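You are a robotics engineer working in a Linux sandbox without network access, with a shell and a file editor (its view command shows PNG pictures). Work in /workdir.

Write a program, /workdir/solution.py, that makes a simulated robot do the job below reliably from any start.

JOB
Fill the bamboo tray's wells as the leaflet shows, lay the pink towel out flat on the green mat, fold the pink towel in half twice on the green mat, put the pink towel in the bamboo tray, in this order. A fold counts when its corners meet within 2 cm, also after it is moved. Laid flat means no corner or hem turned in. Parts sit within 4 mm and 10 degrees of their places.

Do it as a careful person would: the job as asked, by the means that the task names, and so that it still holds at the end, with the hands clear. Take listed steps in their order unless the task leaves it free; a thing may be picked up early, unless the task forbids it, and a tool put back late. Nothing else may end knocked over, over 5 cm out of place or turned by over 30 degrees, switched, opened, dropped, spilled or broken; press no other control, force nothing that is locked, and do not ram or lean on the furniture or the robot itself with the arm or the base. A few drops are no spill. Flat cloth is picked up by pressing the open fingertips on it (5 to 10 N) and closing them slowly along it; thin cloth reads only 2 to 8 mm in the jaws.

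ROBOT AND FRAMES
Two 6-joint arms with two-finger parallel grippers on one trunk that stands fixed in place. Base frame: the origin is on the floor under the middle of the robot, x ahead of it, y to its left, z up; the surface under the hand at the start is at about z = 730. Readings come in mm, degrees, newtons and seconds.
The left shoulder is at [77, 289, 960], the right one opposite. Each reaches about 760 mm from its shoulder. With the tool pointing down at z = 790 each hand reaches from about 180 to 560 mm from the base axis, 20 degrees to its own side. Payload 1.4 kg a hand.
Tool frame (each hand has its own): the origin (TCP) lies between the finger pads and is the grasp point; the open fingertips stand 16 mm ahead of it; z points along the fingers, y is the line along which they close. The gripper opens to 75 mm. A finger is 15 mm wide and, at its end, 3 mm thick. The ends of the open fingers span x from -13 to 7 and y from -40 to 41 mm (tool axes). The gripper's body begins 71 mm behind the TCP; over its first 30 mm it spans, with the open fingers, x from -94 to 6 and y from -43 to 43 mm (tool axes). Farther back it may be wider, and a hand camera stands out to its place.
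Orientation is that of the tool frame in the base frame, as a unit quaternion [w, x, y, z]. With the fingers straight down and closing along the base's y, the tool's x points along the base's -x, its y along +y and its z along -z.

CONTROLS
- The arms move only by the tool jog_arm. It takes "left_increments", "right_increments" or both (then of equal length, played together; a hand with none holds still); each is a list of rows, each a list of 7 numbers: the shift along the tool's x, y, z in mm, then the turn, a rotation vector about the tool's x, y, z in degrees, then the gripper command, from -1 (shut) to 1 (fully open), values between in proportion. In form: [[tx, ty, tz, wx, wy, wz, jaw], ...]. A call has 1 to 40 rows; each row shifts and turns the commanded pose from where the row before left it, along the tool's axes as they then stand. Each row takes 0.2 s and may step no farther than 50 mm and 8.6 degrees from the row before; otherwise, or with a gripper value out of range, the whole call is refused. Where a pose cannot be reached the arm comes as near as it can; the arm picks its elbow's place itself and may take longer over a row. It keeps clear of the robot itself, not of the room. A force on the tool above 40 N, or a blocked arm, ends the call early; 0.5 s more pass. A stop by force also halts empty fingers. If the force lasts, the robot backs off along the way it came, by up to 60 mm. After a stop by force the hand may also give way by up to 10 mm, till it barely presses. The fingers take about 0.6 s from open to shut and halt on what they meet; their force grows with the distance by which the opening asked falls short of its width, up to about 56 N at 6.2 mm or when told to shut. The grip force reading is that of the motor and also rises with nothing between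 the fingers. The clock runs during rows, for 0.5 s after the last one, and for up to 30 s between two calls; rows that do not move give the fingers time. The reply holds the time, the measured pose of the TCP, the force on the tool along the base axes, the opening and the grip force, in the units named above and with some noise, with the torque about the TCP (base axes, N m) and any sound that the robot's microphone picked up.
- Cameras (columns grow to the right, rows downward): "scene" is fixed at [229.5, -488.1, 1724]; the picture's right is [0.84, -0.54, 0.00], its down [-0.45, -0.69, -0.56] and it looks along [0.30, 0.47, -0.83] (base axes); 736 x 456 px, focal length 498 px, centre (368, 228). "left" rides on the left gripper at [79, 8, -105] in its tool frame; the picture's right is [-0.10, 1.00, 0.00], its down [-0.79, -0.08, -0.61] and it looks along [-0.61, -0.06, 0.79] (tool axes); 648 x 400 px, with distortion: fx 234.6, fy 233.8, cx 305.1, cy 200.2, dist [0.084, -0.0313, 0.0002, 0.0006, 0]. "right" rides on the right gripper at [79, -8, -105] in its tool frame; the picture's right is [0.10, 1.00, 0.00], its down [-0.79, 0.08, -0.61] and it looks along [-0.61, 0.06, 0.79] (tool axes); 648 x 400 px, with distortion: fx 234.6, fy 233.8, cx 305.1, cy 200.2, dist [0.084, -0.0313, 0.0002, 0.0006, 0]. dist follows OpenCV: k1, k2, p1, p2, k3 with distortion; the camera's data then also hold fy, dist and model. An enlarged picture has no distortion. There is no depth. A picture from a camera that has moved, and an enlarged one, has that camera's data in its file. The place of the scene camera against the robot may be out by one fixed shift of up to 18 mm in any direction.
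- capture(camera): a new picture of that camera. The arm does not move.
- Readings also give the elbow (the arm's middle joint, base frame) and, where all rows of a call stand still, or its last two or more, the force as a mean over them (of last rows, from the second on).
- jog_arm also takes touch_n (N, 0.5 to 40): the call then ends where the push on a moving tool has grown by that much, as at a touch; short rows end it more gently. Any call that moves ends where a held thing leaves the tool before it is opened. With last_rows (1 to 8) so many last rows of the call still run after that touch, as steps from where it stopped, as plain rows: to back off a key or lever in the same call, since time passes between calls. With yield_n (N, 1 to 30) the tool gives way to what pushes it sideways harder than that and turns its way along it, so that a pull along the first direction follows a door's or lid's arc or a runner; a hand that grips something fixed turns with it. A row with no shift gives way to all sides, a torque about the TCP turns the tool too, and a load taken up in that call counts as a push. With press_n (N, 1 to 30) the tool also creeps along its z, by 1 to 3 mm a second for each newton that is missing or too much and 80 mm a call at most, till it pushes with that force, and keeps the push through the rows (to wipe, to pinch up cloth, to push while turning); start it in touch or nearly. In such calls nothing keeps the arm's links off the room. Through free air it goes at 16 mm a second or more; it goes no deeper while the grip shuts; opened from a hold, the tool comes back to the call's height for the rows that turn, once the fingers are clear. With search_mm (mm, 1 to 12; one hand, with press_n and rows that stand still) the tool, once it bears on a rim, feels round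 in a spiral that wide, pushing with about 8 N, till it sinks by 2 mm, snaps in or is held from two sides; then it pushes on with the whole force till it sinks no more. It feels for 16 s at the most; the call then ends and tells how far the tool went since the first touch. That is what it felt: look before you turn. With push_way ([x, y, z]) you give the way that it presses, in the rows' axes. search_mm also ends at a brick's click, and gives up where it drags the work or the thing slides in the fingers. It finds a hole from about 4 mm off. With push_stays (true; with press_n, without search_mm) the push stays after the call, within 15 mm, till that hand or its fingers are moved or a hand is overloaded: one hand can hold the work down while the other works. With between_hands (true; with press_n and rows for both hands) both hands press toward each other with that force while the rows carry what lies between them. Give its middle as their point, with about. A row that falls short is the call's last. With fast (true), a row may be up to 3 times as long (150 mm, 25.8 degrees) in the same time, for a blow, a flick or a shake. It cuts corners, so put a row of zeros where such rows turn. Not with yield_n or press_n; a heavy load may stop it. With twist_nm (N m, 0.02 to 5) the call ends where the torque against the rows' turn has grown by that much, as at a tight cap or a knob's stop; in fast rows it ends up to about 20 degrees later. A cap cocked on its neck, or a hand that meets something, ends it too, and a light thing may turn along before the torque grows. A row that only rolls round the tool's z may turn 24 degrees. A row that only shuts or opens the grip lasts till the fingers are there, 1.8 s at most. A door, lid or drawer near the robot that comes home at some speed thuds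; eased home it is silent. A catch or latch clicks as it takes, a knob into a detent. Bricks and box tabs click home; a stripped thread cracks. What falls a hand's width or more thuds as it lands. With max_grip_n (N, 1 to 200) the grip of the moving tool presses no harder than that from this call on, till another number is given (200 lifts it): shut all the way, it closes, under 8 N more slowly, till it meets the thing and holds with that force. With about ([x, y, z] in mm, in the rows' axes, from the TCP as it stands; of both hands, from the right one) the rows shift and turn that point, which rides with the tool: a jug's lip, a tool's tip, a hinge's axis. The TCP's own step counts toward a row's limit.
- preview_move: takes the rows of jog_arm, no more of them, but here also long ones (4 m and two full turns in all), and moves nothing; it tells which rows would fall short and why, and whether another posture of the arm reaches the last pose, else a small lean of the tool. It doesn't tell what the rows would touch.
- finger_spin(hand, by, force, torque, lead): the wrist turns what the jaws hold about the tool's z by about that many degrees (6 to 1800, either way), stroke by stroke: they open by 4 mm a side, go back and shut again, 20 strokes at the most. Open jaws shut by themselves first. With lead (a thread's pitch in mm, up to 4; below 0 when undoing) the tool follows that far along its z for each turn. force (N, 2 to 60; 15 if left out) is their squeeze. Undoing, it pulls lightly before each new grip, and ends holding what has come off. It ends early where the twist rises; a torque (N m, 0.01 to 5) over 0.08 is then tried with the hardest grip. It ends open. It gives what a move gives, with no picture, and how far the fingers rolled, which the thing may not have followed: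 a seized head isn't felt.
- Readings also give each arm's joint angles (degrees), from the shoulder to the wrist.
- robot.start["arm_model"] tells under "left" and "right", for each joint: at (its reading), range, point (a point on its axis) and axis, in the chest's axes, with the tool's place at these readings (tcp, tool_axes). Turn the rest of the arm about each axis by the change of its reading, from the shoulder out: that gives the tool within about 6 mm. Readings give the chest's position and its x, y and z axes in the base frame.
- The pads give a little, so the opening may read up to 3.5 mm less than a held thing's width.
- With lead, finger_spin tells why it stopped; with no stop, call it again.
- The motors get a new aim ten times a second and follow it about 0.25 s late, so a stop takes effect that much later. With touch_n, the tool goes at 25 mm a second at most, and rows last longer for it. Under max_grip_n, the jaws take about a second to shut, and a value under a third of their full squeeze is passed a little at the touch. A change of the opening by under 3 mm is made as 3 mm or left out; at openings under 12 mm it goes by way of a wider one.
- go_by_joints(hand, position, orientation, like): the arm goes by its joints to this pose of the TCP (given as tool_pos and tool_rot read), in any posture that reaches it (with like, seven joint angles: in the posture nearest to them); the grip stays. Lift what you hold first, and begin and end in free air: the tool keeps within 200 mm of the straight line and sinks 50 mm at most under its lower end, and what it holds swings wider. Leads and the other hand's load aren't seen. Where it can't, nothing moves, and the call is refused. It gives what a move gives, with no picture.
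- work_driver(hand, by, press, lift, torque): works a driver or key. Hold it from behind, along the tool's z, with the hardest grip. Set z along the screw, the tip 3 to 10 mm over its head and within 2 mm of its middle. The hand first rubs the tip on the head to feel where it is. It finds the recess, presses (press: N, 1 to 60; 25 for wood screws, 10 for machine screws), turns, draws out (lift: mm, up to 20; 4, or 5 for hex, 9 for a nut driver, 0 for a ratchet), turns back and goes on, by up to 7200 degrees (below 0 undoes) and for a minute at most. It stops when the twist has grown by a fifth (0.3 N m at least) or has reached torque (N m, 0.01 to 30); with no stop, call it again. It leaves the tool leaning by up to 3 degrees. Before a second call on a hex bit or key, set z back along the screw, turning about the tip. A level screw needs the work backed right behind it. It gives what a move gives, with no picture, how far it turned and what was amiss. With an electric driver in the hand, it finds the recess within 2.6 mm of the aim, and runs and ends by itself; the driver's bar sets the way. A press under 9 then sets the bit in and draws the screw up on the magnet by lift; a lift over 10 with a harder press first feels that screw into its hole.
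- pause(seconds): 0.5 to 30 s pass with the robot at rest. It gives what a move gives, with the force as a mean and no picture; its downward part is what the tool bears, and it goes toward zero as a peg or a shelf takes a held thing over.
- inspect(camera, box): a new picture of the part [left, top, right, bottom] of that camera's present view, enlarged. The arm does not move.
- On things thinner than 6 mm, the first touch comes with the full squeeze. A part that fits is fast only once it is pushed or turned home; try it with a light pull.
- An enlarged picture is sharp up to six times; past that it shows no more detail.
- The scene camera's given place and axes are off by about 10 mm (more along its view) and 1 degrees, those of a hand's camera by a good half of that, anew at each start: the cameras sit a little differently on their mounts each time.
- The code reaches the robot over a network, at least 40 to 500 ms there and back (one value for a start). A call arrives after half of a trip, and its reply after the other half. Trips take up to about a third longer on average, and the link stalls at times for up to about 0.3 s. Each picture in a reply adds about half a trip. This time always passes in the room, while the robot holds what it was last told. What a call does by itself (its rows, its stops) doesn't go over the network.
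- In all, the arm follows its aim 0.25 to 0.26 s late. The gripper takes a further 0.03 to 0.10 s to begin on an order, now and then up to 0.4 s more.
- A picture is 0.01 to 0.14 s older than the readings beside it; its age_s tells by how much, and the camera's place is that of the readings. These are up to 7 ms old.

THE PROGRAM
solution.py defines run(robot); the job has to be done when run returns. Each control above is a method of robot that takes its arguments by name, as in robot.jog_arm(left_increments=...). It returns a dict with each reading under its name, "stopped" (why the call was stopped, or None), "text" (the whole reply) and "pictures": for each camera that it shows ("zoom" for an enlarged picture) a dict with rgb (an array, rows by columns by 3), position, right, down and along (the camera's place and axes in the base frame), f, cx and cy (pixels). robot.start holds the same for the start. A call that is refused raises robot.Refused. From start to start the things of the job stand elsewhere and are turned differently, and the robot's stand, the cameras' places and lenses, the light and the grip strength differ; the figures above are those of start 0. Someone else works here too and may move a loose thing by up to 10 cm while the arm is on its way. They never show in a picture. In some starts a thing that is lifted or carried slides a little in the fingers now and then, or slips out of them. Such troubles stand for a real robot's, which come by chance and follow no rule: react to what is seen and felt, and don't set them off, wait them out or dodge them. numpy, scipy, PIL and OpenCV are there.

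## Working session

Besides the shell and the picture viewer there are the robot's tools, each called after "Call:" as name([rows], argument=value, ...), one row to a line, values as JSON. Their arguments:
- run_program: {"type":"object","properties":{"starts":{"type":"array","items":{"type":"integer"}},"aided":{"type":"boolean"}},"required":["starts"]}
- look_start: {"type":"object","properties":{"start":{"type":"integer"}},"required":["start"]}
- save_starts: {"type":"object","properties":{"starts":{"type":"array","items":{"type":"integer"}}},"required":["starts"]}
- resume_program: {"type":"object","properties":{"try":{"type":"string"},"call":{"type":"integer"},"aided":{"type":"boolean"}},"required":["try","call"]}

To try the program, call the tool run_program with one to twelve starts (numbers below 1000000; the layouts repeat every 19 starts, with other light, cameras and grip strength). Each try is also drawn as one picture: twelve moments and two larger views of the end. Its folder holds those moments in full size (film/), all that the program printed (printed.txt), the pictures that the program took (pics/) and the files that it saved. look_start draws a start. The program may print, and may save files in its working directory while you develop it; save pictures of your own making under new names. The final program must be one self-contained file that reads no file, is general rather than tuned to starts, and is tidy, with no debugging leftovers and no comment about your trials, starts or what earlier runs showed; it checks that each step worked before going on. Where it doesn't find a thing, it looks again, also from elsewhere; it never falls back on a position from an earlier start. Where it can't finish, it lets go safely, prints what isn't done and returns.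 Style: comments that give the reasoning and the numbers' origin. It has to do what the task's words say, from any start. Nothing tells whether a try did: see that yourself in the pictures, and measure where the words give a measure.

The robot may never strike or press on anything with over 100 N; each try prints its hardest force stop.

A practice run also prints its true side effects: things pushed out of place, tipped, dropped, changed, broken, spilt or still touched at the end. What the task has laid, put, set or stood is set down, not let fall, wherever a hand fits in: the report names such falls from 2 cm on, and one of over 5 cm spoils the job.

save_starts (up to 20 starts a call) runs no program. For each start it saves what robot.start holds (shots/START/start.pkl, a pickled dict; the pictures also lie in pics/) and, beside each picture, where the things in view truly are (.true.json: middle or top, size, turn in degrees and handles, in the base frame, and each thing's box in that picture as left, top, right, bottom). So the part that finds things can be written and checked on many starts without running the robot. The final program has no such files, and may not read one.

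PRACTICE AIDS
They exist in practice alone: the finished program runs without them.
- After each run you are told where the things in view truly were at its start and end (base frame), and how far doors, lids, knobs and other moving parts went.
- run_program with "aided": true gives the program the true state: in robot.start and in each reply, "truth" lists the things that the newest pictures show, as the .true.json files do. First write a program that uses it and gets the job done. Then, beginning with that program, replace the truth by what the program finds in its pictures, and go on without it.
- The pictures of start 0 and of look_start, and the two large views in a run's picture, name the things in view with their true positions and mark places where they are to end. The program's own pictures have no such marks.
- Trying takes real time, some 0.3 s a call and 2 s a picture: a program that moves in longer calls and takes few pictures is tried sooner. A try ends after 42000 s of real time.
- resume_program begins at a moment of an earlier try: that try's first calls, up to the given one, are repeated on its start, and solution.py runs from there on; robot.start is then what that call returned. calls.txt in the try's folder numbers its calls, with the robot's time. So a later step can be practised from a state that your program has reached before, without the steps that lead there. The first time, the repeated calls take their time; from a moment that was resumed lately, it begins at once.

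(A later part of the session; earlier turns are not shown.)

```bash
cd /workdir && wc -l p0_doc.py p1_base.py p2_see.py p3_move.py p4_parts.py p5_towel.py p6_cloth.py p9_run.py && cat p0_doc.py p1_base.py p9_run.py
```

```text
     7 p0_doc.py
   144 p1_base.py
   495 p2_see.py
   401 p3_move.py
   515 p4_parts.py
   268 p5_towel.py
   732 p6_cloth.py
    28 p9_run.py
  2590 total
"""Fills the bamboo tray's wells, lays the pink towel out, folds it twice and puts it in the tray.

The arms' readings are some degrees off, so the program first calibrates both arms and their
cameras on the outlines of the mat and the tray, and refines that with every later picture. Each
step is aimed from close by and looked at afterwards; one that did not work is tried again.
Lengths are in mm, angles in degrees, forces in newtons.
"""
import collections
import itertools
import math

import cv2
import numpy as np
from scipy import ndimage, signal, stats
from scipy.sparse import csgraph

# ---------------------------------------------------------------------------------------------
# Geometry. Millimetres, degrees and newtons; base frame unless a name says otherwise.
# ---------------------------------------------------------------------------------------------

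HANDS = ("left", "right")
X, Y, Z = np.eye(3)
MAT_Z = 730.0  # the table's height, from the job's text
TIP_AHEAD = 16.0  # the fingertips stand this far ahead of the TCP, from the job's text


class Trouble(Exception):
    """A step that cannot be finished; the text says why."""


def vec(*numbers):
    return np.array(numbers, float)


def length(v):
    return np.linalg.norm(v, axis=-1)


def unit(v):
    return v / (length(v)[..., None] + 1e-9)


def at_height(point, z):
    return vec(point[0], point[1], z)


def bearing(v):
    return math.degrees(math.atan2(v[1], v[0]))


def toward(angle):
    return vec(math.cos(math.radians(angle)), math.sin(math.radians(angle)), 0)


def wrap(angle, period=360.0):
    return (angle + period / 2) % period - period / 2


def ramp(x, zero, one):
    """0 at `zero`, 1 at `one`, linear between and flat outside."""
    return np.clip((x - zero) / (one - zero), 0, 1)


def turn(rotation_vector):
    return cv2.Rodrigues(np.radians(np.asarray(rotation_vector, float)))[0]


def turn_vector(rotation):
    """Inverse of turn(), for turns of less than half a circle."""
    axis = (rotation - rotation.T)[[2, 0, 1], [1, 2, 0]] / 2
    return unit(axis) * math.degrees(math.atan2(length(axis), (np.trace(rotation) - 1) / 2))


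def from_quaternion(q):
    angle = 2 * math.atan2(length(vec(*q[1:])), q[0])
    return turn(unit(vec(*q[1:])) * math.degrees(angle))


def attitude(heading, pitch=0.0, roll=0.0):
    """Tool axes with the fingers down and the hand's camera looking toward `heading`; then the
    fingertips are swung forward by `pitch` and toward the tool's +y by `roll`."""
    return turn(Z * heading) @ turn(Y * -pitch) @ turn(X * roll) @ np.diag([-1.0, 1.0, -1.0])


def leaning(rotation, way, angle):
    """`rotation` with the fingertips swung by `angle` toward the level direction `way`."""
    return turn(np.cross(unit(at_height(way, 0)), Z) * angle) @ rotation


def to_base(pose, points):
    """Points given in a flat frame (x, y, yaw) on the table, in the base frame."""
    return np.asarray(points, float) @ turn(Z * pose[2]).T + at_height(pose, 0)


def from_base(pose, points):
    return (np.asarray(points, float) - at_height(pose, 0)) @ turn(Z * pose[2])


# ---------------------------------------------------------------------------------------------
# The arms. The links are the distances between the joint points of robot.start["arm_model"].
# ---------------------------------------------------------------------------------------------

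ARM_BASE = {"left": vec(60, 300, 960), "right": vec(60, -300, 960)}
BEAM_FRONT, BEAM_TOP = 135.0, 900.0  # the beam that carries the arms
SHOULDER_OUT, UPPER_ARM, FOREARM, WRIST_LINK = 20.0, 264.0, vec(-60, 0, 245), 74.0
WRIST_TO_TCP = vec(44, 0, 166.2)
CAMERA_AT = {"left": vec(79, 8, -105), "right": vec(79, -8, -105)}
# The joints' ranges less a few degrees for the calibration offsets. The elbow is straight at 14
# degrees and is kept well short of that, where the arm would be weak along its length.
JOINT_LOW = vec(-135, -80, 26, -85, -80, -113)
JOINT_HIGH = vec(135, 110, 160, 85, 80, 113)


def forward(hand, q):
    """The TCP's place and axes at these joint angles."""
    axes = turn(Z * q[0])
    place = ARM_BASE[hand] + axes[:, 0] * SHOULDER_OUT
    for angle, link in zip(q[1:4], (Z * UPPER_ARM, FOREARM, Z * WRIST_LINK)):
        axes = axes @ turn(Y * angle)
        place = place + axes @ link
    axes = axes @ turn(X * q[4]) @ turn(Z * q[5])
    return place + axes @ WRIST_TO_TCP, axes


def inverse(hand, place, axes):
    """Joint angles for a pose, elbow up; a pose too far away gives a straight elbow."""
    wrist = place - axes @ WRIST_TO_TCP - ARM_BASE[hand]
    yaw = bearing(wrist)
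    m = turn(Z * -yaw) @ axes
    pitch = math.atan2(m[0, 2], m[2, 2]) % (2 * math.pi)
    out = math.hypot(wrist[0], wrist[1]) - SHOULDER_OUT - WRIST_LINK * math.sin(pitch)
    up = wrist[2] - WRIST_LINK * math.cos(pitch)
    forearm = math.hypot(FOREARM[0], FOREARM[2])
    bend = math.acos(max(-1, min(1, (out**2 + up**2 - UPPER_ARM**2 - forearm**2)
                                 / (2 * UPPER_ARM * forearm))))
    shoulder = math.atan2(out, up) - math.atan2(forearm * math.sin(bend),
                                                UPPER_ARM + forearm * math.cos(bend))
    elbow = bend - math.atan2(FOREARM[0], FOREARM[2])
    side, roll = math.asin(max(-1, min(1, -m[1, 2]))), math.atan2(m[1, 0], m[1, 1])
    return vec(yaw, *np.degrees([shoulder, elbow, pitch - shoulder - elbow, side, roll]))


def joint_room(q):
    """Degrees to the nearest joint limit; below zero the pose is out of reach."""
    return float(np.minimum(q - JOINT_LOW, JOINT_HIGH - q).min())


def behind_beam(points, eye):
    """Whether the beam hides the points from a camera at `eye`."""
    part = np.clip((BEAM_TOP + 5 - points[..., 2]) / (eye[2] - points[..., 2]), 0, 1)
    return points[..., 0] + part * (eye[0] - points[..., 0]) < BEAM_FRONT + 12


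# ---------------------------------------------------------------------------------------------
# The job
# ---------------------------------------------------------------------------------------------

def run(robot):
    rig = Rig(robot)
    rig = make_rig(robot)  # DEV
    left_to_do = "the wells are not all filled, and the towel is not folded and in the tray"
    try:
        pictures = survey(rig)
        heap = Cloth(pictures, rig.calibration.mat, MAT_Z + LAYER)
        fill_wells(rig)
        left_to_do = "the towel is not folded and in the tray"
        rig.standing = [(0, WELL_V, 100, 20)]
        apart = fold_towel(rig, heap.outline[::15] if heap.area
                           else circle(at_height(heap.mat, MAT_Z), 200, 12)[:, 0])
        print("The job is done." if apart <= 20 else
              f"Not done: the towel is in the tray, but its corners are {apart:.0f} mm apart.")
    except (Trouble, robot.Refused) as trouble:
        note(_tb.format_exc())  # DEV
        print(f"Not done: {left_to_do} ({trouble}).")
    try:
        release(rig)
        rig.travel({hand: rest_pose(hand) for hand in HANDS}, {hand: FULL_OPENING for hand in HANDS})
    except (Trouble, robot.Refused) as trouble:
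        print(f"The hands could not be brought to rest ({trouble}).")
```

```bash
cd /workdir && cat p6_cloth.py | head -400
```

```text
# ---------------------------------------------------------------------------------------------
# Handling cloth. Places here are those of the point between the fingertips.
# ---------------------------------------------------------------------------------------------

TIP = vec(-3, 0, TIP_AHEAD)  # the middle of the fingers' ends, in tool axes
LEANS = sorted(np.arange(-40, 76, 2.5), key=abs)
HOVER = 100.0  # over the mat, and so over the parts in their wells


def tip_pose(point, axes):
    return point - axes @ TIP, axes


def tip_of(rig, hand):
    place, axes = rig.pose(hand)
    return place + axes @ TIP


def within_reach(rig, hand, point, axes):
    """The pose with the fingertips at the point, leaned away from the shoulder or toward it, and
    if need be turned, no more than the arm needs. As a last resort it stops short of the point."""
    easy = ARM_BASE[hand] + 380 * unit(at_height(point - ARM_BASE[hand], 0))  # mid-way in its reach
    for short in (0, 12, 25, 50):
        tight, place = [], point + short * unit(at_height(easy - point, 0))
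        for swing, angle in itertools.product((0, -15, 15, -30, 30), LEANS):
            pose = tip_pose(place, leaning(turn(Z * swing) @ axes, point - ARM_BASE[hand], angle))
            room = rig.room(hand, *pose)
            if room > 1:
                return pose
            if room > -3:  # the joints' limits and the margins allow for that much
                tight.append((room - (abs(angle) + abs(swing)) / 25, pose))
        if tight:
            return max(tight, key=lambda option: option[0])[1]
        note("unreachable", hand, point, short)  # DEV
    raise Trouble(f"the towel's way is out of the {hand} arm's reach")


def carry(rig, paths, speed, **options):
    """Leads fingertips through (point, axes) waypoints. Cloth does not mind how the hand leans,
    so the axes give way wherever the arm could not follow otherwise."""
    keys = {hand: [(tip_of(rig, hand), rig.pose(hand)[1]), *path] for hand, path in paths.items()}
    legs = np.max([[length(b[0] - a[0]) for a, b in zip(path, path[1:])]
                   for path in keys.values()], 0)
    poses = {hand: [within_reach(rig, hand, a + part * (b - a),
                                 a_axes @ turn(part * turn_vector(a_axes.T @ b_axes)))
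                    for (a, a_axes), (b, b_axes), leg in zip(path, path[1:], legs)
                    for part in np.linspace(0, 1, 2 + int(leg / 50))[1:]]
             for hand, path in keys.items()}
    return rig.move(poses, speed, **options)


def holds_cloth(rig, *hands):
    """Empty jaws read 0 mm; a single hem in them reads 2 mm."""
    return all(1 < rig.width[hand] < 20 for hand in hands)


def bring(rig, paths, speed, **options):
    """carry() for hands that hold the towel. True if they arrived and still hold it."""
    return carry(rig, paths, speed, **options) and holds_cloth(rig, *paths)


def raise_cloth(rig, hands, height):
    """Lifts what has just been pinched. Pressing leaves the command a degree or two off the hand,
    which would throw a long call off by a centimetre; this short one brings the two together."""
    return bring(rig, {hand: [(at_height(tip_of(rig, hand), MAT_Z + height), rig.pose(hand)[1])]
                       for hand in hands}, 70)


def let_go(rig, hands, opening=44):
    """Opens slowly and draws the fingers out along their length, so that the pinched ridge can
    unroll behind them; then rises clear."""
    rig.grip({hand: np.linspace(0, opening, 4)[1:].clip(min(rig.width[hand], opening)) for hand in hands})
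    back = {hand: tip_of(rig, hand) - 45 * rig.pose(hand)[1][:, 2] + 15 * Z for hand in hands}
    carry(rig, {hand: [(back[hand], rig.pose(hand)[1])] for hand in hands}, 60)
    carry(rig, {hand: [(back[hand] + 75 * Z, rig.pose(hand)[1])] for hand in hands}, 150)


def tray_gap(rig, points):
    """The least distance of the points from the tray, in plan."""
    return length(np.maximum(abs(from_base(rig.calibration.tray, points)[:, :2]) - TRAY_HALF, 0)).min()


def clear_of_rim(rig, point, axes, opening):
    """Whether fingers that close on the mat at this point stay 8 mm off the tray's rim and rack,
    be it outside or inside. Under the towel, the rim would be gripped along with it."""
    pose = tip_pose(at_height(point, MAT_Z + 3), axes)
    fingers = np.vstack([finger_points(pose, width) for width in (0, opening)])
    fingers = fingers[fingers[:, 2] < RACK_Z + 4]
    u, v, _ = from_base(rig.calibration.tray, fingers).T
    return tray_gap(rig, fingers) > 8 or max(abs(u).max() - TRAY_HALF[0], -v.min() - TRAY_HALF[1],
                                             v.max() - RACK_FROM_V) < -16


Pinch = collections.namedtuple("Pinch", "cost hand point axes")


def plan_pinch(rig, hand, point, heading, leeway=0, pitch=0, lean=0 * Z):
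    """The tool axes nearest to this heading and pitch with which the hand can pinch at the point;
    the cost is how many degrees off they are, and infinite if there are none. Both fingertips
    must bear, so the hand is only rolled by what `lean` (degrees along a way) asks for."""
    options = [(abs(swing) * 0.6 + abs(tilt - pitch), swing, tilt)
               for swing in range(-leeway, leeway + 1, 10) for tilt in range(-30, 41, 5)]
    for cost, swing, tilt in sorted(options):
        axes = leaning(attitude(heading + swing, tilt), lean, length(lean))
        if (all(rig.room(hand, *tip_pose(at_height(point, MAT_Z + up), axes)) > 1 for up in (3, HOVER))
                and clear_of_rim(rig, point, axes, 54)):
            return Pinch(cost, hand, at_height(point, MAT_Z), axes)
    return Pinch(math.inf, hand, point, None)


def pinch(rig, cloth, plan, opening, force, radius, aim=lambda picture, point: (point, 0)):
    """Looks from close by whether the towel still lies as it did within `radius` of the planned
    point, presses the open fingertips on it and closes them slowly along it. `aim` may take a
    better point, and a turn of the hand, from that picture. True if the jaws then hold cloth."""
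    _, hand, point, axes = plan
    rig.travel({hand: tip_pose(point + HOVER * Z, axes)}, {hand: FULL_OPENING}, rest=2)
    picture = rig.look(hand)
    shift = cloth.shift_seen(picture, point, radius)
    if shift is None:
        return False
    point, swing = aim(picture, point + shift)
    if rig.room(hand, *tip_pose(point + 5 * Z, turn(Z * swing) @ axes)) > -1:
        axes = turn(Z * swing) @ axes
    if not clear_of_rim(rig, point, axes, opening):
        note("RIM")  # DEV
        return False
    # A finger's end reaches 10 mm to either side of its middle, so pitch makes one edge lower.
    above = tip_pose(point + (18 + 10 * abs(axes[2, 0]) + opening / 2 * abs(axes[2, 1])) * Z, axes)
    rig.move({hand: [above]}, 120, {hand: opening})
    rig.settle({hand: above}, within=1.5, tries=2)
    dev_pinch(rig, hand, "above", point)  # DEV
    for _ in range(4):  # friction can slow the creep, so it goes on till the hand sinks no more
        before = tip_of(rig, hand)[2]
        press_down(rig, hand, force, [opening] * 8)
        if tip_of(rig, hand)[2] > before - 1.5 or tip_of(rig, hand)[2] < MAT_Z + 2:
            break
    dev_pinch(rig, hand, "pressed", point)  # DEV
    # The ridge collapsing between the fingers can pass for a thing lost, which ends the call.
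    openings = np.linspace(opening, 0, 9)[1:]
    while len(openings) and not press_down(rig, hand, force, openings):
        openings = openings[1:][openings[1:] < rig.width[hand] - 2]
    dev_pinch(rig, hand, "shut", point)  # DEV
    return holds_cloth(rig, hand)


def release(rig):
    """Ends a move that has not gone as planned: whatever is still held is lowered to the mat, and
    the hands let go and rise clear. The place for that is within reach, clear of the tray, and so
    far from the mat's near edge that the towel cannot slide off the table there."""
    def awkward(hand, spot):
        return (max(0, 70 - tray_gap(rig, [spot])) + max(0, length((spot - ARM_BASE[hand])[:2]) - 540)
                + max(0, 270 - spot[0], 130 - MAT_HALF[0] - from_base(rig.calibration.mat, spot)[0]))

    def way_down(hand):
        here = tip_of(rig, hand)
        spots = [at_height(here + vec(x, y, 0), MAT_Z + 40) for x in range(-250, 201, 25) for y in range(-100, 401, 25)]
        spot = min(spots, key=lambda spot: length(spot - here) + 10 * awkward(hand, spot))
        return [(point, attitude(bearing(-rig.pose(hand)[1][:, 0]))) for point in (at_height(spot, here[2]), spot)]

    holding = [hand for hand in HANDS if holds_cloth(rig, hand)]
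    if any(tip_of(rig, hand)[2] > MAT_Z + 45 for hand in holding):
        carry(rig, {hand: way_down(hand) for hand in holding}, 100)
    low = [hand for hand in HANDS if rig.width[hand] < 20 or tip_of(rig, hand)[2] < MAT_Z + 80]
    if low:
        let_go(rig, low)


# ---------------------------------------------------------------------------------------------
# Laying the towel out. The work frame has its origin under the middle of the flat towel's near
# hem, and the mat's axes.
# ---------------------------------------------------------------------------------------------

def footprint(work):
    return to_base(work, [(u, v, MAT_Z) for u in np.linspace(0, TOWEL_SHORT, 7)
                          for v in np.linspace(-TOWEL_LONG / 2, TOWEL_LONG / 2, 7)])


def work_frame(rig):
    """The near hem lies 25 mm inside the mat, and no nearer than x = 258, where a hand's camera
    would meet the robot's beam. With the middle at y = 145 the left hand reaches the towel's right
    end to fold it and the right hand its middle to take it away; the tray may force it leftward."""
    mat = rig.calibration.mat
    u, v, _ = from_base(mat, (258, 145, 0))
    for v in np.arange(min(v, MAT_HALF[1] - 235), MAT_HALF[1] - 225, 5):
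        work = to_base(mat, (max(u, 25 - MAT_HALF[0]), v, 0)) + mat[2] * Z
        if tray_gap(rig, footprint(work)) > 45:
            break
    return work


def plan_tip(rig, hand, tip, outward):
    """A heap's tip is pinched across its bisector, with the hand facing `outward` or the heap; in
    the latter case it is pitched forward, to keep the fingers' sloping backs off the heap."""
    return plan_pinch(rig, hand, tip.point + 22 * tip.inward,
                      bearing(tip.inward) + 180 * outward, 80, 0 if outward else 20)


def pinch_tip(rig, cloth, tip, plan, openings):
    """A tip that slips from between the fingers is tried again with a wider bite, farther in."""
    return any(pinch(rig, cloth, plan._replace(point=plan.point + max(0, opening / 2 - 20) * tip.inward),
                     opening, 8, 60) for opening in openings)


def plan_hem_end(rig, hand, cloth, tip, way, outward, insets):
    """The end of a hem that runs that way from the tip is pinched with the jaws closing along the
    hem; squeezed on the bias, the weave would shear instead of rising. Gives the pinch and which of
    the `insets` from the corner it has: the first, unless the tray or the leaflet is in the way."""
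    way = max([unit(way), *tip.sides], key=lambda side: side @ unit(way) + 0.06 * (side @ unit(way) < 0.9999))
    inside, options = np.cross(way, Z) * SIDE[hand] * (1 if outward else -1), []
    for inset in insets:
        near = cloth.outline[length(cloth.outline - tip.point) < inset + 43] - tip.point
        a = (near @ way).min() + inset
        b = min((near @ inside)[abs(near @ way - a) < 15], default=0)
        # Pitched forward, a fingertip bears on its rear edge, 10 mm behind its middle.
        plan = plan_pinch(rig, hand, tip.point + a * way + (b + (8 if outward else 18)) * inside,
                          bearing(inside) + 180 * outward, 30, 15)
        options.append((plan._replace(cost=plan.cost + inset - insets[0]), inset))
    return min(options, key=lambda option: option[0].cost)


def tow_goal(rig, hand, start, work, side, inset=40):
    """Where a corner is towed to: along the near hem's place to the left (side 1) or the right,
    by 340 mm if the mat, the tray and the arm's reach allow."""
    goals = to_base(work, [(max(inset, 293 - work[0]), side * v, MAT_Z) for v in range(100, 340, 10)])
    for goal, farther in zip(goals, goals[1:]):
        if (length(goal - start) > 340 or tray_gap(rig, [farther]) < 70
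                or abs(from_base(rig.calibration.mat, farther)[1]) > MAT_HALF[1] - 30
                or length((farther - ARM_BASE[hand])[:2]) > 500):
            break
    return goal


def tow(rig, hand, goal, work):
    """Draws a held corner low over the mat and leaves it at the goal. That pulls the heap out and
    straightens the hem from this corner to the next."""
    start, side = tip_of(rig, hand), np.sign(from_base(work, goal)[1])
    axes = attitude(work[2] - side * (90 if side == SIDE[hand] else 35), 15)
    # Bowing toward the robot, the way draws the heap's far end into reach.
    bend = vec(goal[0], (start[1] + goal[1]) / 2, MAT_Z + 70)
    if bring(rig, {hand: [(bend, axes), (goal + 45 * Z - 25 * side * Y, axes), (goal + 12 * Z, axes)]},
             130, rest=1):
        let_go(rig, [hand], 36)


def hang_and_lay(rig, hand, over, drop, tail, goal, heading):
    """Lifts the towel by way of the point `over` till it hangs free, `drop` mm long, above `tail`,
    and lays it down from there to the goal. Its end grazes the mat at first, and so trails instead
    of curling under."""
    def way(*stages):
        return [(tail + part * (goal - tail) + z * Z, attitude(heading)) for part, z in stages]

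    halfway = over, attitude((bearing(-rig.pose(hand)[1][:, 0]) + heading) / 2)
    if (raise_cloth(rig, [hand], 60)
            and bring(rig, {hand: [halfway, *way((0, drop + 40))]}, 150, rest=4)
            and dev_span(rig, "hung")  # DEV
            and bring(rig, {hand: way((0, drop + 5), (0.27, 0.85 * drop), (0.66, 0.41 * drop), (0.9, 50), (1, 16))},
                      130, rest=1)):
        let_go(rig, [hand], 40)


def lay_anew(rig, hand, middle, work):
    """Lays the towel, which one hand has pinched somewhere and which hangs about 365 mm from
    there, down leftward. From the tray it is first lifted clear of the parts. The right hand
    reaches to y = 270."""
    over = at_height(middle, MAT_Z + (200 if tray_gap(rig, [tip_of(rig, hand)]) else 450))
    tail, goal = to_base(work, [(90, -190, MAT_Z), (90, 175, MAT_Z)] if hand == "left"
                         else [(240, -185, MAT_Z), (50, min(125, 270 - work[1]), MAT_Z)])
    hang_and_lay(rig, hand, over, 365, tail, goal, bearing(goal - tail) - 90)


def spread(rig, work, outward, insets):
    """Lifts the towel by the held ends of a long hem and lays it down with the same face up,
    dragging it a little so that it comes to lie smooth. The hem that is held ends as the far one
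    if the hands face `outward`."""
    def way(*stages):
        # The hem is taut at this span: besides the inset, each pair of jaws takes up 8 mm of it.
        return {hand: [(to_base(work, (min(TOWEL_SHORT + 25, limit) - u if outward else u,
                                       SIDE[hand] * (TOWEL_LONG / 2 - 8 - inset), MAT_Z + z)),
                        attitude(work[2], 15, SIDE[hand] * roll)) for u, z, roll in stages]
                for hand, inset in zip(HANDS, insets)}

    # The hanging hem is to touch down 50 mm beyond its place, but 20 mm short of the leaflet.
    limit = TOWEL_SHORT + 50
    if rig.leaflet is not None:
        foot = from_base(work, to_base(rig.leaflet, [(0, v, 0) for v in np.linspace(-1, 1, 29) * LEAFLET_HALF]))
        limit = min([limit] + [u - 20 for u, v, _ in foot if abs(v) < TOWEL_LONG / 2 + 10])
    far = TOWEL_SHORT + 50 if outward else max(TOWEL_SHORT, limit)
    note("SPREAD", outward, limit, insets)  # DEV
    if (raise_cloth(rig, HANDS, 50)
            and bring(rig, way((170, TOWEL_SHORT + 35, 0), (far, TOWEL_SHORT + 20, 0)), 130, rest=2)
            and dev_span(rig, "hang")  # DEV
            and bring(rig, way((far - 5, 262, 0), (far - 70, 232, 0), (105, 115, 0), (45, 42, 12), (15, 16, 18)),
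                      130, rest=1)):
        return let_go(rig, HANDS, 40)
    # If one corner has slipped out up in the air, the other is brought to the middle, off the tray.
    for hand in HANDS:
        if holds_cloth(rig, hand) and not holds_cloth(rig, other(hand)) and tip_of(rig, hand)[2] > MAT_Z + 30:
            note("SLIPPED", other(hand))  # DEV
            rig.grip({other(hand): FULL_OPENING})
            rig.travel({other(hand): rest_pose(other(hand))})
            carry(rig, {hand: [(to_base(work, (130, 0, MAT_Z + 300)), attitude(work[2]))]}, 130)


class Spreader:
    """Works toward a flat towel, a move at a time."""

    def __init__(self, rig):
        self.rig = rig
        self.missed = []  # where pinches have come up empty
        self.best = 0.0  # the most of the towel's area that has lain open since it last hung
        self.idle = 0  # how many moves in a row have not added to that
        self.outward = None  # the side from which it was last spread
        self.towed = False

    def move(self, cloth, work, doubled):
        """Both hands spread the towel if they can take the ends of a long hem. If they cannot, or
        if that leads nowhere, it is shaken out; a heap is towed, but only once, as more would just
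        crumple it. `doubled` tells that the far side is known to be a crease."""
        share = cloth.area / (TOWEL_LONG * TOWEL_SHORT)
        self.idle = 0 if share > self.best + 0.05 else self.idle + 1
        self.best = max(self.best, share)
        if tray_gap(self.rig, [cloth.outline.mean(0)]) == 0:
            self._fetch(cloth, work)
        elif self.idle >= (5 if share > 0.8 else 2) or not self._spread(cloth, work, share > 0.8, doubled):
            self.best, self.outward = 0.0, None
            ways = (self._tow, self._shake) if share < 0.34 and not self.towed else (self._shake, self._tow)
            if not any(way(cloth, work) for way in ways):
                self._fetch(cloth, work)

    def _doubt(self, *tips):
        return 25 * sum(length(tip.point - point) < 30 for tip in tips for point in self.missed)

    def _spread(self, cloth, work, nearly_flat, doubled):
        rig, hems, options = self.rig, long_hems(cloth), []
        for score, *tips in hems[:4]:
            way = tips[0].point - tips[1].point
            if score > max(-75, hems[0][0] - 70 - 60 * doubled) and length(way) > 320 and abs(bearing(way) - 90) < 70:
                outward = np.cross(way, cloth.outline.mean(0) - tips[1].point)[2] > 0
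                # An edge that has just been held in vain had a doubled corner in the jaws, unless it
                # is a crease. Some way from such a corner the layers have parted.
                again = outward == self.outward and not nearly_flat
                plans, insets = zip(*[plan_hem_end(rig, hand, cloth, tip, -SIDE[hand] * way, outward,
                                                   (27, 50, 75, 100)[3 * (again and tip.square < 0.5):])
                                      for hand, tip in zip(HANDS, tips)])
                note("PAIR", score, *[tip.point for tip in tips], outward, [p.cost for p in plans], insets)  # DEV
                cost = sum(plan.cost for plan in plans)
                # Laid outward, the towel comes to lie flat twice as often. But where a side has
                # brought no gain, it may be a crease and not a hem.
                if cost < 140:
                    options.append((cost / 2 - score + self._doubt(*tips) + (150 if doubled else -20) * outward
                                    + 100 * (self.idle % 2 and outward == self.outward), tips, plans, outward, insets))
        if not options:
            return False
        _, tips, plans, outward, insets = min(options, key=lambda option: option[0])
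        rig.travel({"right": rest_pose("right")})
        for tip, plan in zip(tips, plans):
            # The narrowest bite that holds is the likeliest to hold one layer only.
            if not any(pinch(rig, cloth, plan, opening, 8, 70) for opening in (34, 44, 54)):
                self.missed.append(tip.point)
                return True
        self.outward, self.missed = outward, []
        spread(rig, work, outward, insets)
        return True

    def _shake(self, cloth, work):
        """Hung by any point, the towel falls open, and laid down it trails a true corner. Hung by
        that, it often shows a long hem. A corner is sharp and sticks far out. False if the left hand
        can reach none."""
        rig, middle = self.rig, cloth.outline.mean(0)
        options = [(tip.blunt + self._doubt(tip) - 0.3 * length(tip.point - middle) - 0.1 * tip.point[1]
                    + plan.cost / 2, tip, plan, outward)
                   for tip in cloth.tips() for outward in (False, True)
                   for plan in [plan_tip(rig, "left", tip, outward)]]
        cost, tip, plan, outward = min(options, key=lambda option: option[0], default=[math.inf] * 4)
        if cost == math.inf:
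            return False
        # From the mat's left end it is laid to the right, by its diagonal's length if that leaves
        # the corner well clear of the tray.
        left = min(330, MAT_HALF[1] - 30 - from_base(rig.calibration.mat, at_height(work, 0))[1])
        goals = to_base(work, [(45, left - v, MAT_Z) for v in range(470, 300, -10)])
        goal = next((goal for goal in goals if tray_gap(rig, [goal]) > 90), goals[-1])
        tail = to_base(work, (130 + min(100, 2 * length(goal - goals[0])), left, MAT_Z))
        note("SHAKE", plan.point, outward, goal, tail)  # DEV
        rig.travel({"right": rest_pose("right")})
        if pinch_tip(rig, cloth, tip, plan, (32, 40, 56)):
            self.missed = []
            hang_and_lay(rig, "left", (plan.point + tail) / 2 + 290 * Z, 480, tail, goal, work[2])
        else:
            self.missed.append(tip.point)
        return True

    def _tow(self, cloth, work):
        """A heap is pulled out by a sharp tip on the robot's side, which need not cross the rest.
        The tip should go a long way, and straight away from the heap. False if none is in reach."""
        rig, middle, options = self.rig, cloth.outline.mean(0), []
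        # Where the mat lies far off, the tip goes nearer its edge, to keep the heap's far end in reach.
        inset = np.clip(170 - from_base(work, middle)[0], min(40, 340 - work[0]), 120)
        for tip, (hand, side) in itertools.product(cloth.tips(), (("right", -1), ("left", -1), ("left", 1))):
```

```bash
cd /workdir && sed -n 400,740p p6_cloth.py
```

```text
        for tip, (hand, side) in itertools.product(cloth.tips(), (("right", -1), ("left", -1), ("left", 1))):
            goal = tow_goal(rig, hand, tip.point, work, side, inset)
            cost = (3 * (tip.blunt + tip.angle) + 10 * (tip.point[0] + self._doubt(tip))
                    + max(0, 340 - length(goal - tip.point))**2 / 300 + 25 * (hand == "left") + 25 * (side > 0)
                    - 70 * unit(goal - tip.point) @ unit(tip.point - middle))
            if not near_other(hand, tip.point):
                options += [(cost + plan.cost / 2, tip, plan, goal)
                            for plan in (plan_tip(rig, hand, tip, outward) for outward in (False, True))]
        cost, tip, plan, goal = min(options, key=lambda option: option[0], default=[math.inf] * 4)
        if cost == math.inf:
            return False
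        note("TOW", plan.hand, plan.point, goal, bearing(-plan.axes[:, 0]))  # DEV
        rig.travel({other(plan.hand): rest_pose(other(plan.hand))})
        if pinch_tip(rig, cloth, tip, plan, (40, 56)) and raise_cloth(rig, [plan.hand], 40):
            self.towed = True
            tow(rig, plan.hand, goal, work)
        else:
            self.missed.append(tip.point)
        return True

    def _fetch(self, cloth, work):
        """Where no corner can be got at, as in the tray, the towel is taken by any point that is
        at least 15 mm inside its outline."""
        rig, middle, outline = self.rig, cloth.outline.mean(0), np.float32(cloth.outline[:, :2])
        points = [middle] + [middle + part * (edge - middle) for edge in cloth.outline[::30] for part in (0.4, 0.8)]
        plan = min((plan_pinch(rig, hand, point, bearing(point - ARM_BASE[hand]), 60)
                    for point in points for hand in HANDS if not near_other(hand, point)
                    and cv2.pointPolygonTest(outline, point[:2].tolist(), True) > 15),
                   key=lambda plan: plan.cost + self._doubt(plan), default=None)
        if plan is None or plan.cost == math.inf:
            raise Trouble("no hand can reach the towel")
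        note("FETCH", plan.hand, plan.point)  # DEV
        rig.travel({other(plan.hand): rest_pose(other(plan.hand))})
        if any(pinch(rig, cloth, plan._replace(point=plan.point + 3 * LAYER * Z), opening, 9, 200)
               for opening in (38, 54, 74)):
            lay_anew(rig, plan.hand, middle, work)
        else:
            self.missed.append(plan.point)


# ---------------------------------------------------------------------------------------------
# Folding it and putting it away
# ---------------------------------------------------------------------------------------------

# The second fold leaves the outer layer 17 mm short of the inner one at the end that it turns over.
# So that the two pairs of corners share that, the first fold sets its top layer about 4 mm to the
# left: the jaws close askew by this many degrees, and so join the halves that far apart.
SKEW = 6


def fold_along(rig, cloth, sheet, work):
    """The first fold. Each hand pinches the middle of a short hem; lifted, the halves hang side by
    side, and they are laid down away from the robot. False if the hands cannot reach the hems."""
    def middle(picture, point):
        """An error here counts twice in the fold, so the hem is measured again from close by."""
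        ends = [hem_seen(picture, rig.calibration.mat, point, side * sheet.across, 8) for side in (1, -1)]
        note("HEM", [end and (end[0] - point) @ sheet.across for end in ends])  # DEV
        whole = all(ends) and abs(length(ends[0][0] - ends[1][0]) - TOWEL_SHORT) < 16
        return (ends[0][0] + ends[1][0]) / 2 if whole else point, 0

    # A hand turns from that only if it cannot reach otherwise.
    plans = [min((plan_pinch(rig, hand, end - 14 * SIDE[hand] * sheet.along,
                             bearing(-SIDE[hand] * sheet.along) + SKEW, leeway)
                  for leeway in (0, 10, 20)), key=lambda plan: plan.cost == math.inf)
             for hand, end in zip(HANDS, sheet.corners.mean(1)[::-1])]
    if max(plan.cost for plan in plans) == math.inf:
        return False
    rig.travel({"right": rest_pose("right")})
    if all(pinch(rig, cloth, plan, 50, 8, 260, middle) for plan in plans):
        span = length((tip_of(rig, "left") - tip_of(rig, "right"))[:2])

        def way(*stages):
            return {hand: [(to_base(work, (u, SIDE[hand] * span / 2, MAT_Z + z)),
                            leaning(attitude(work[2] - 90 * SIDE[hand]), -toward(work[2]), lean))
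                           for u, z, lean in stages] for hand in HANDS}

        # The hems graze the mat at first, so that they trail instead of curling under. The top
        # layer is on the inside of the bend at the jaws and gains 9 mm there; leaning lessens that.
        if (raise_cloth(rig, HANDS, 40) and raise_cloth(rig, HANDS, 160)
                and bring(rig, way((-22, 153, 30)), 110, rest=3)
                and dev_hang(rig)  # DEV
                and bring(rig, way((-7, 132, 30), (64, 102, 30), (106, 61, 30), (132, 37, 30), (150, 17, 32)), 110, rest=1)):
            dev_f1(rig, "down")  # DEV
            let_go(rig, HANDS, 40)
    return True


# The pinch for the second fold: its distance from the strip's end and from its open side, and the
# opening. Four millimetres nearer the end, the ridge would run across the whole strip and part the
# layers; six farther in, the flap beyond the jaws would be too heavy to unroll when it is let go.
# With six less of opening, the lower layer would often stay behind.
FLAP_INSET, FLAP_SIDE, FLAP_OPENING = 34, 60, 54


def fold_across(rig, cloth, strip):
    """The second fold. The left hand pinches a ridge across both layers at the strip's right end
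    and turns that end over onto the left one. False if it cannot reach."""
    def inside(corner, hem, inset):
        return corner + FLAP_SIDE * hem + inset * np.cross(Z, hem)

    def aim(picture, point):
        corner, hem = corner_seen(picture, mat, strip.corners[0, 0] + point - plan.point, -strip.along, hems[0])
        note("AIM", (inside(corner, hem, FLAP_INSET) - point) @ np.stack([strip.along, strip.across]).T, wrap(bearing(hem) - bearing(hems[0])))  # DEV
        return inside(corner, hem, FLAP_INSET), wrap(bearing(hem) - bearing(hems[0]))

    # The strip is a little bowed, so each end is reckoned from its own hem.
    mat, hems = rig.calibration.mat, unit(strip.corners[:, 1] - strip.corners[:, 0])
    plan = plan_pinch(rig, "left", inside(strip.corners[0, 0], hems[0], FLAP_INSET), bearing(hems[0]))
    if plan.cost == math.inf:
        return False
    rig.travel({"right": rest_pose("right")})
    if not pinch(rig, cloth, plan, FLAP_OPENING, 10, 200, aim):
        return True
    start, axes = at_height(tip_of(rig, "left"), MAT_Z), rig.pose("left")[1]

    def way(corner, hem, *stages):
        """Let go, the ridge and the flap beyond it unroll: by 60 mm if 369 mm of the strip lie between
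        the jaws and its left end, and by the more, the less there is. The farther the hand leans
        over, the less the two layers part; 55 degrees is all that the gripper's body allows."""
        spare = np.clip(369 - (corner - start) @ strip.along, -12, 15)
        goal = inside(corner, hem, -60 - 0.7 * spare) - 0.25 * spare * hem
        note("SPARE", spare)  # DEV
        return [(start + part * (goal - start) + z * Z,
                 leaning(attitude(bearing(heading), pitch), np.cross(heading, Z), lean))
                for part, z, pitch, lean in stages for heading in [(1 - part) * -axes[:, 0] + part * hem]]

    # Two layers read 6 mm or more in the jaws, and one 4 mm; then the end is put back.
    if not (bring(rig, {"left": [(start + 12 * strip.along + 35 * Z, axes)]}, 70) and rig.width["left"] > 5):
        note("BACK", rig.width["left"])  # DEV
        carry(rig, {"left": [(start - 5 * strip.along + 15 * Z, axes)]}, 90)
        return True
    # The pinch drags the strip by 10 to 25 mm, so its left end is measured again half way, with the
    # camera tipped back toward it. Once the flap lies on the strip, a pull would move the whole packet.
    corner = strip.corners[1, 0] + start - plan.point - 15 * strip.along
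    if bring(rig, {"left": way(corner, hems[1], (0.2, 88, 0, 0), (0.58, 108, -12, 0))}, 100, rest=2):
        guess = corner  # DEV
        corner, hem = corner_seen(rig.look("left"), mat, corner, strip.along, hems[1])
        dev_end(rig, strip, guess, corner, wrap(bearing(hem) - bearing(hems[1])))  # DEV
        if bring(rig, {"left": way(corner, hem, (0.5, 112, 0, 48), (0.75, 82, 0, 55), (0.9, 52, 0, 55),
                                   (0.99, 36, 0, 55))}, 100, rest=1):
            dev_look(rig, "low", strip.along)  # DEV
            if bring(rig, {"left": way(corner, hem, (1, 23, 0, 55))}, 40, rest=1):
                let_go(rig, ["left"])
                dev_look(rig, "unrolled", strip.along)  # DEV
    return True


def unfold(rig, cloth, packet, work):
    """Undoes both folds as far as one hand can, be the packet on the mat or in the tray. It takes
    the top layer alone by its hem, lifts it till the towel hangs, and lays it down leftward. That
    leaves a long hem on top. False if neither hand can."""
    # Both fingertips bear on the top layer even if it is 2 cm short.
    point = packet.corners[1, 0] + 70 * packet.across - 40 * packet.along
    plan = min((plan_pinch(rig, hand, point, bearing(packet.across) + half, 20)
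                for hand in HANDS for half in (0, 180) if not near_other(hand, point)),
               key=lambda plan: plan.cost + 25 * (plan.hand == "right") + 25 * (
                   plan.cost < math.inf and plan.axes[:, 0] @ packet.across > 0))
    if plan.cost == math.inf:
        return False
    hand = plan.hand
    rig.travel({other(hand): rest_pose(other(hand))})
    for opening in (30, 35, 28, 42):
        if pinch(rig, cloth, plan._replace(point=at_height(point, cloth.z)), opening, 7, 200) and rig.width[hand] < 5.5:
            break
        release(rig)
    else:
        return False
    note("UNDO w", rig.width[hand], hand)  # DEV
    lay_anew(rig, hand, packet.corners[0].mean(0), work)
    return True


# The packet is pinched this far off its middle, toward the side with the four corners; any farther
# from the jaws, the lowest of them would droop and be turned under when it is laid down.
OFF_MIDDLE = 13


def plan_packet(rig, hems, along):
    """The packet is taken by its four hems, which keeps its corners together; by its crease it
    would fan open. One fingertip bears on top of it and the other, by a lean of 12 degrees, on the
    mat 5 mm before the hems. The hand faces the corners, which keeps the top one in sight of the
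    others. Gives the pinch, and the headings of the packet, hems first, as it lies and as it is to
    lie in the tray; they count on from each other the way the wrist can turn."""
    point, tray, options = hems - 32 * along + OFF_MIDDLE * np.cross(Z, along), rig.calibration.tray, []
    for end in (90, -90):
        plans, headings = [], []
        for at, angle in ((point, bearing(along)), (to_base(tray, (0, -26, 0)), tray[2] + end)):
            plans.append(plan_pinch(rig, "right", at, angle + 90, lean=-12 * toward(angle)))
            radial = bearing(at - ARM_BASE["right"])
            headings.append(radial + wrap(angle + 90 - radial) - 90)
        # The crease, which is let down first, had better hang at the end away from the parts.
        options.append((plans[0].cost + min(plans[1].cost, 60) / 2 + 20 * (end < 0), plans[0], *headings))
    return min(options, key=lambda option: option[0])[1:]


def slide_packet(rig, packet, work):
    """The left hand presses its open fingertips on the packet and slides it within the right hand's
    reach, turning it till its hems face that arm. Cloth clings to cloth more than to the mat, so the
    layers move as one, except that the top one gives way toward the crease. So the packet never
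    goes crease first: it goes sideways from the table's edge, turns, and only then goes right."""
    turned = wrap(-120 - bearing(packet.along))
    for y in range(130, 300, 15):
        way = vec(work[0] + 150, y, MAT_Z) - packet.middle
        stages = [(packet.middle + way * (ramp(part, 0, 0.4), ramp(part, 0.4, 1), 0), part * turned)
                  for part in np.linspace(0, 1, 6)]
        if tray_gap(rig, np.vstack([circle(place, 130, 16)[:, 0] for place, _ in stages])) > 5:
            break

    def poses(heading, z):
        return [tip_pose(place + z * Z, attitude(heading + angle)) for place, angle in stages]

    heading = max(range(-180, 180, 15), key=lambda h: min(rig.room("left", *pose) for pose in poses(h, 15)))
    rig.travel({"left": poses(heading, HOVER)[0], "right": rest_pose("right")}, {"left": FULL_OPENING})
    rig.move({"left": poses(heading, 4 * LAYER + 10)[:1]}, 120)
    press_down(rig, "left", 3, [FULL_OPENING] * 8)
    note("SLIDE", stages[-1], heading, tip_of(rig, "left"))  # DEV
    rig.move({"left": poses(heading, tip_of(rig, "left")[2] - MAT_Z)[1:]}, 130, press_n=3)
    note("SLID", tip_of(rig, "left"), rig.reply["left_ft_force"])  # DEV
    rig.shift({"left": 90 * Z}, 120)
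    return stages[-1][0], turn(Z * turned) @ packet.along


def carry_packet(rig, cloth, packet, plan, first, last):
    """Lifts the packet till it hangs clear of the parts, and lays it into the tray crease first."""
    def stage(crease, heading, ahead, z, lean=12):
        """Hanging, the packet swings its crease under the jaws and a little beyond."""
        aside = OFF_MIDDLE * (1.3 * ahead / 155 - 0.3)
        return (at_height(crease + ahead * toward(heading) + aside * toward(heading + 90), MAT_Z + z),
                leaning(attitude(heading + 90), -toward(heading), lean))

    # Four layers in a ridge read 11 to 13 mm; with less, the lowest has been left behind.
    rig.travel({"left": rest_pose("left")})
    dev_quad("before", packet.along)  # DEV
    if not (pinch(rig, cloth, plan, 74, 8, 200) and rig.width["right"] > 9 and raise_cloth(rig, ["right"], 35)):
        return packet.middle, packet.along
    # The middle of the tray's floor is at v = -26. The fingertips end 155 mm from the crease.
    goal = to_base(rig.calibration.tray, (0, -26, MAT_Z))
    start, end = packet.corners[0].mean(0), goal - 106 * toward(last)
    way = [stage(start, first, 140, 90), stage(start, first, 90, 155), stage(start, first, 50, 215)]
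    way += [stage(start + part * (end - start), first + part * (last - first), 50 * (1 - part), 240)
            for part in (0.2, 0.4, 0.6, 0.8, 1)]
    back = _R.choice((-3, -18)); note("VAR", f"lean{back}")  # DEV
    laying = (10, 175, 12), (40, 140, back), (85, 105, back), (133, 60, back), (155, 27, 12)
    if (bring(rig, {"right": way}, 130, rest=3)
            and bring(rig, {"right": [stage(end, last, *place) for place in laying]}, 100, rest=1)):
        note("W", rig.width["right"])  # DEV
        let_go(rig, ["right"], 54)
        dev_look(rig, "free", toward(last), "right")  # DEV
    return goal, toward(last)


def in_tray(rig, cloth):
    u, v, _ = from_base(rig.calibration.tray, cloth.outline).T
    note("INTRAY", u.min(), u.max(), v.min(), v.max())  # DEV
    return max(abs(u).max() - TRAY_HALF[0], -v.min() - TRAY_HALF[1], v.max() - RACK_FROM_V - 10) < 20


def put_away(rig, cloth, packet, work):
    """Takes the packet into the tray, or else within reach of the hand that can. Gives where its
    middle is then, and the way from its crease to its hems."""
    plan, *headings = plan_packet(rig, packet.corners[1].mean(0), packet.along)
    note("PUT", plan.cost, *headings)  # DEV
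    if plan.cost > 20:
        return slide_packet(rig, packet, work)
    return carry_packet(rig, cloth, packet, plan, *headings)


MOST_APART = 19  # the job's 2 cm, less what the measure may be out
MOST_MOVES = 90
MOST_MOVES = 24  # DEV


def is_neat(rig, sheet, folds):
    """A closer check of a towel on the mat whose outline is about right for so many folds."""
    if folds == 0:  # a pleat shortens it and kinks a hem, even where all four corners lie out
        return (sheet.lengths.min() > 395 and sheet.lengths.mean() > 406 and sheet.widths.min() > 264
                and sheet.waviness < 7.5)
    if folds == 1:
        return all(corners_apart(rig, sheet, MAT_Z, 0, 2, end) < MOST_APART - 3 for end in (0, 1))
    # Upper layers that overhang hide the lower corners, but they make the packet longer than its 215 mm.
    # Going round both folds sets the top corner back by 8 mm at least, unless its flap has not unrolled.
    return sheet.lengths[0] < 222 and corners_apart(rig, sheet, MAT_Z, 7.5) < MOST_APART


def fold_towel(rig, expected):
    """Lays the towel out, folds it twice and puts it in the tray; gives how far apart its corners
    are there. It is looked at after every move, and its outline tells whether to go on, to try that
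    move again, or to undo the folds and begin anew."""
    # Bounds of the long and the short sides and of a corner's gap after each step. A fold that is
    # 2 cm off makes the outline 1 cm larger. The loose ones tell a poor fold from a heap.
    shapes = (((390, 430), (258, 290), 13), ((385, 430), (122, 158), 18), ((185, 240), (122, 175), 30))
    loose_packet = (160, 270), (100, 200), 50
    done, folds, way = 0, 0, Y  # steps that have worked; folds made, well or poorly
    spreader = Spreader(rig)
    for hand in HANDS:  # told only to shut, the jaws often halt on the ridge with a fifth of that
        rig.grip({hand: FULL_OPENING}, max_grip_n=50)
    for moves_left in range(MOST_MOVES, 0, -1):
        cloth = see_towel(rig, expected, 2**folds)
        sheet, work = Sheet(cloth, way), work_frame(rig)
        dev_sheet(rig, done, cloth, sheet)  # DEV
        hurry = moves_left < 10  # starting anew takes up to ten moves
        hurry = hurry and MOST_MOVES > 40  # DEV
        if done == 3:
            view_tray(rig)
        if done == 3 and tray_gap(rig, [sheet.middle]) == 0:
            apart = corners_apart(rig, sheet, TRAY_FLOOR_Z, 3)
            if in_tray(rig, cloth) and (apart < MOST_APART or hurry):
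                return apart
            done = 0
        elif done < 3 and sheet.measures(*shapes[done]) and (hurry or is_neat(rig, sheet, done)):
            if done == 0: note("FLAT")  # DEV
            done, spreader = done + 1, Spreader(rig)
        elif done and not sheet.measures(*shapes[done - 1]):
            done = 0
        expected, way = footprint(work), Y
        try:
            if done == 3:
                middle, way = put_away(rig, cloth, sheet, work)
                expected = circle(middle, 130, 12)[:, 0]
            elif done == 2 and fold_across(rig, cloth, sheet):
                folds, expected = 2, circle(sheet.middle + 100 * sheet.along, 130, 12)[:, 0]
            elif done == 1 and fold_along(rig, cloth, sheet, work):
                folds, expected = 1, expected[:28] + 25 * toward(work[2])
            elif folds and sheet.measures(*loose_packet) and unfold(rig, cloth, sheet, work):
                done, folds, expected = 0, 1, expected[:28]
            else:
                spreader.move(cloth, work, folds == 1)
                done = folds = 0
        except Trouble as trouble:
            print(f"A move was broken off ({trouble}); the next look shows what has come of it.")
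            note("TROUBLE", trouble)  # DEV
        release(rig)
    raise Trouble("the towel does not come to lie as it should")
```

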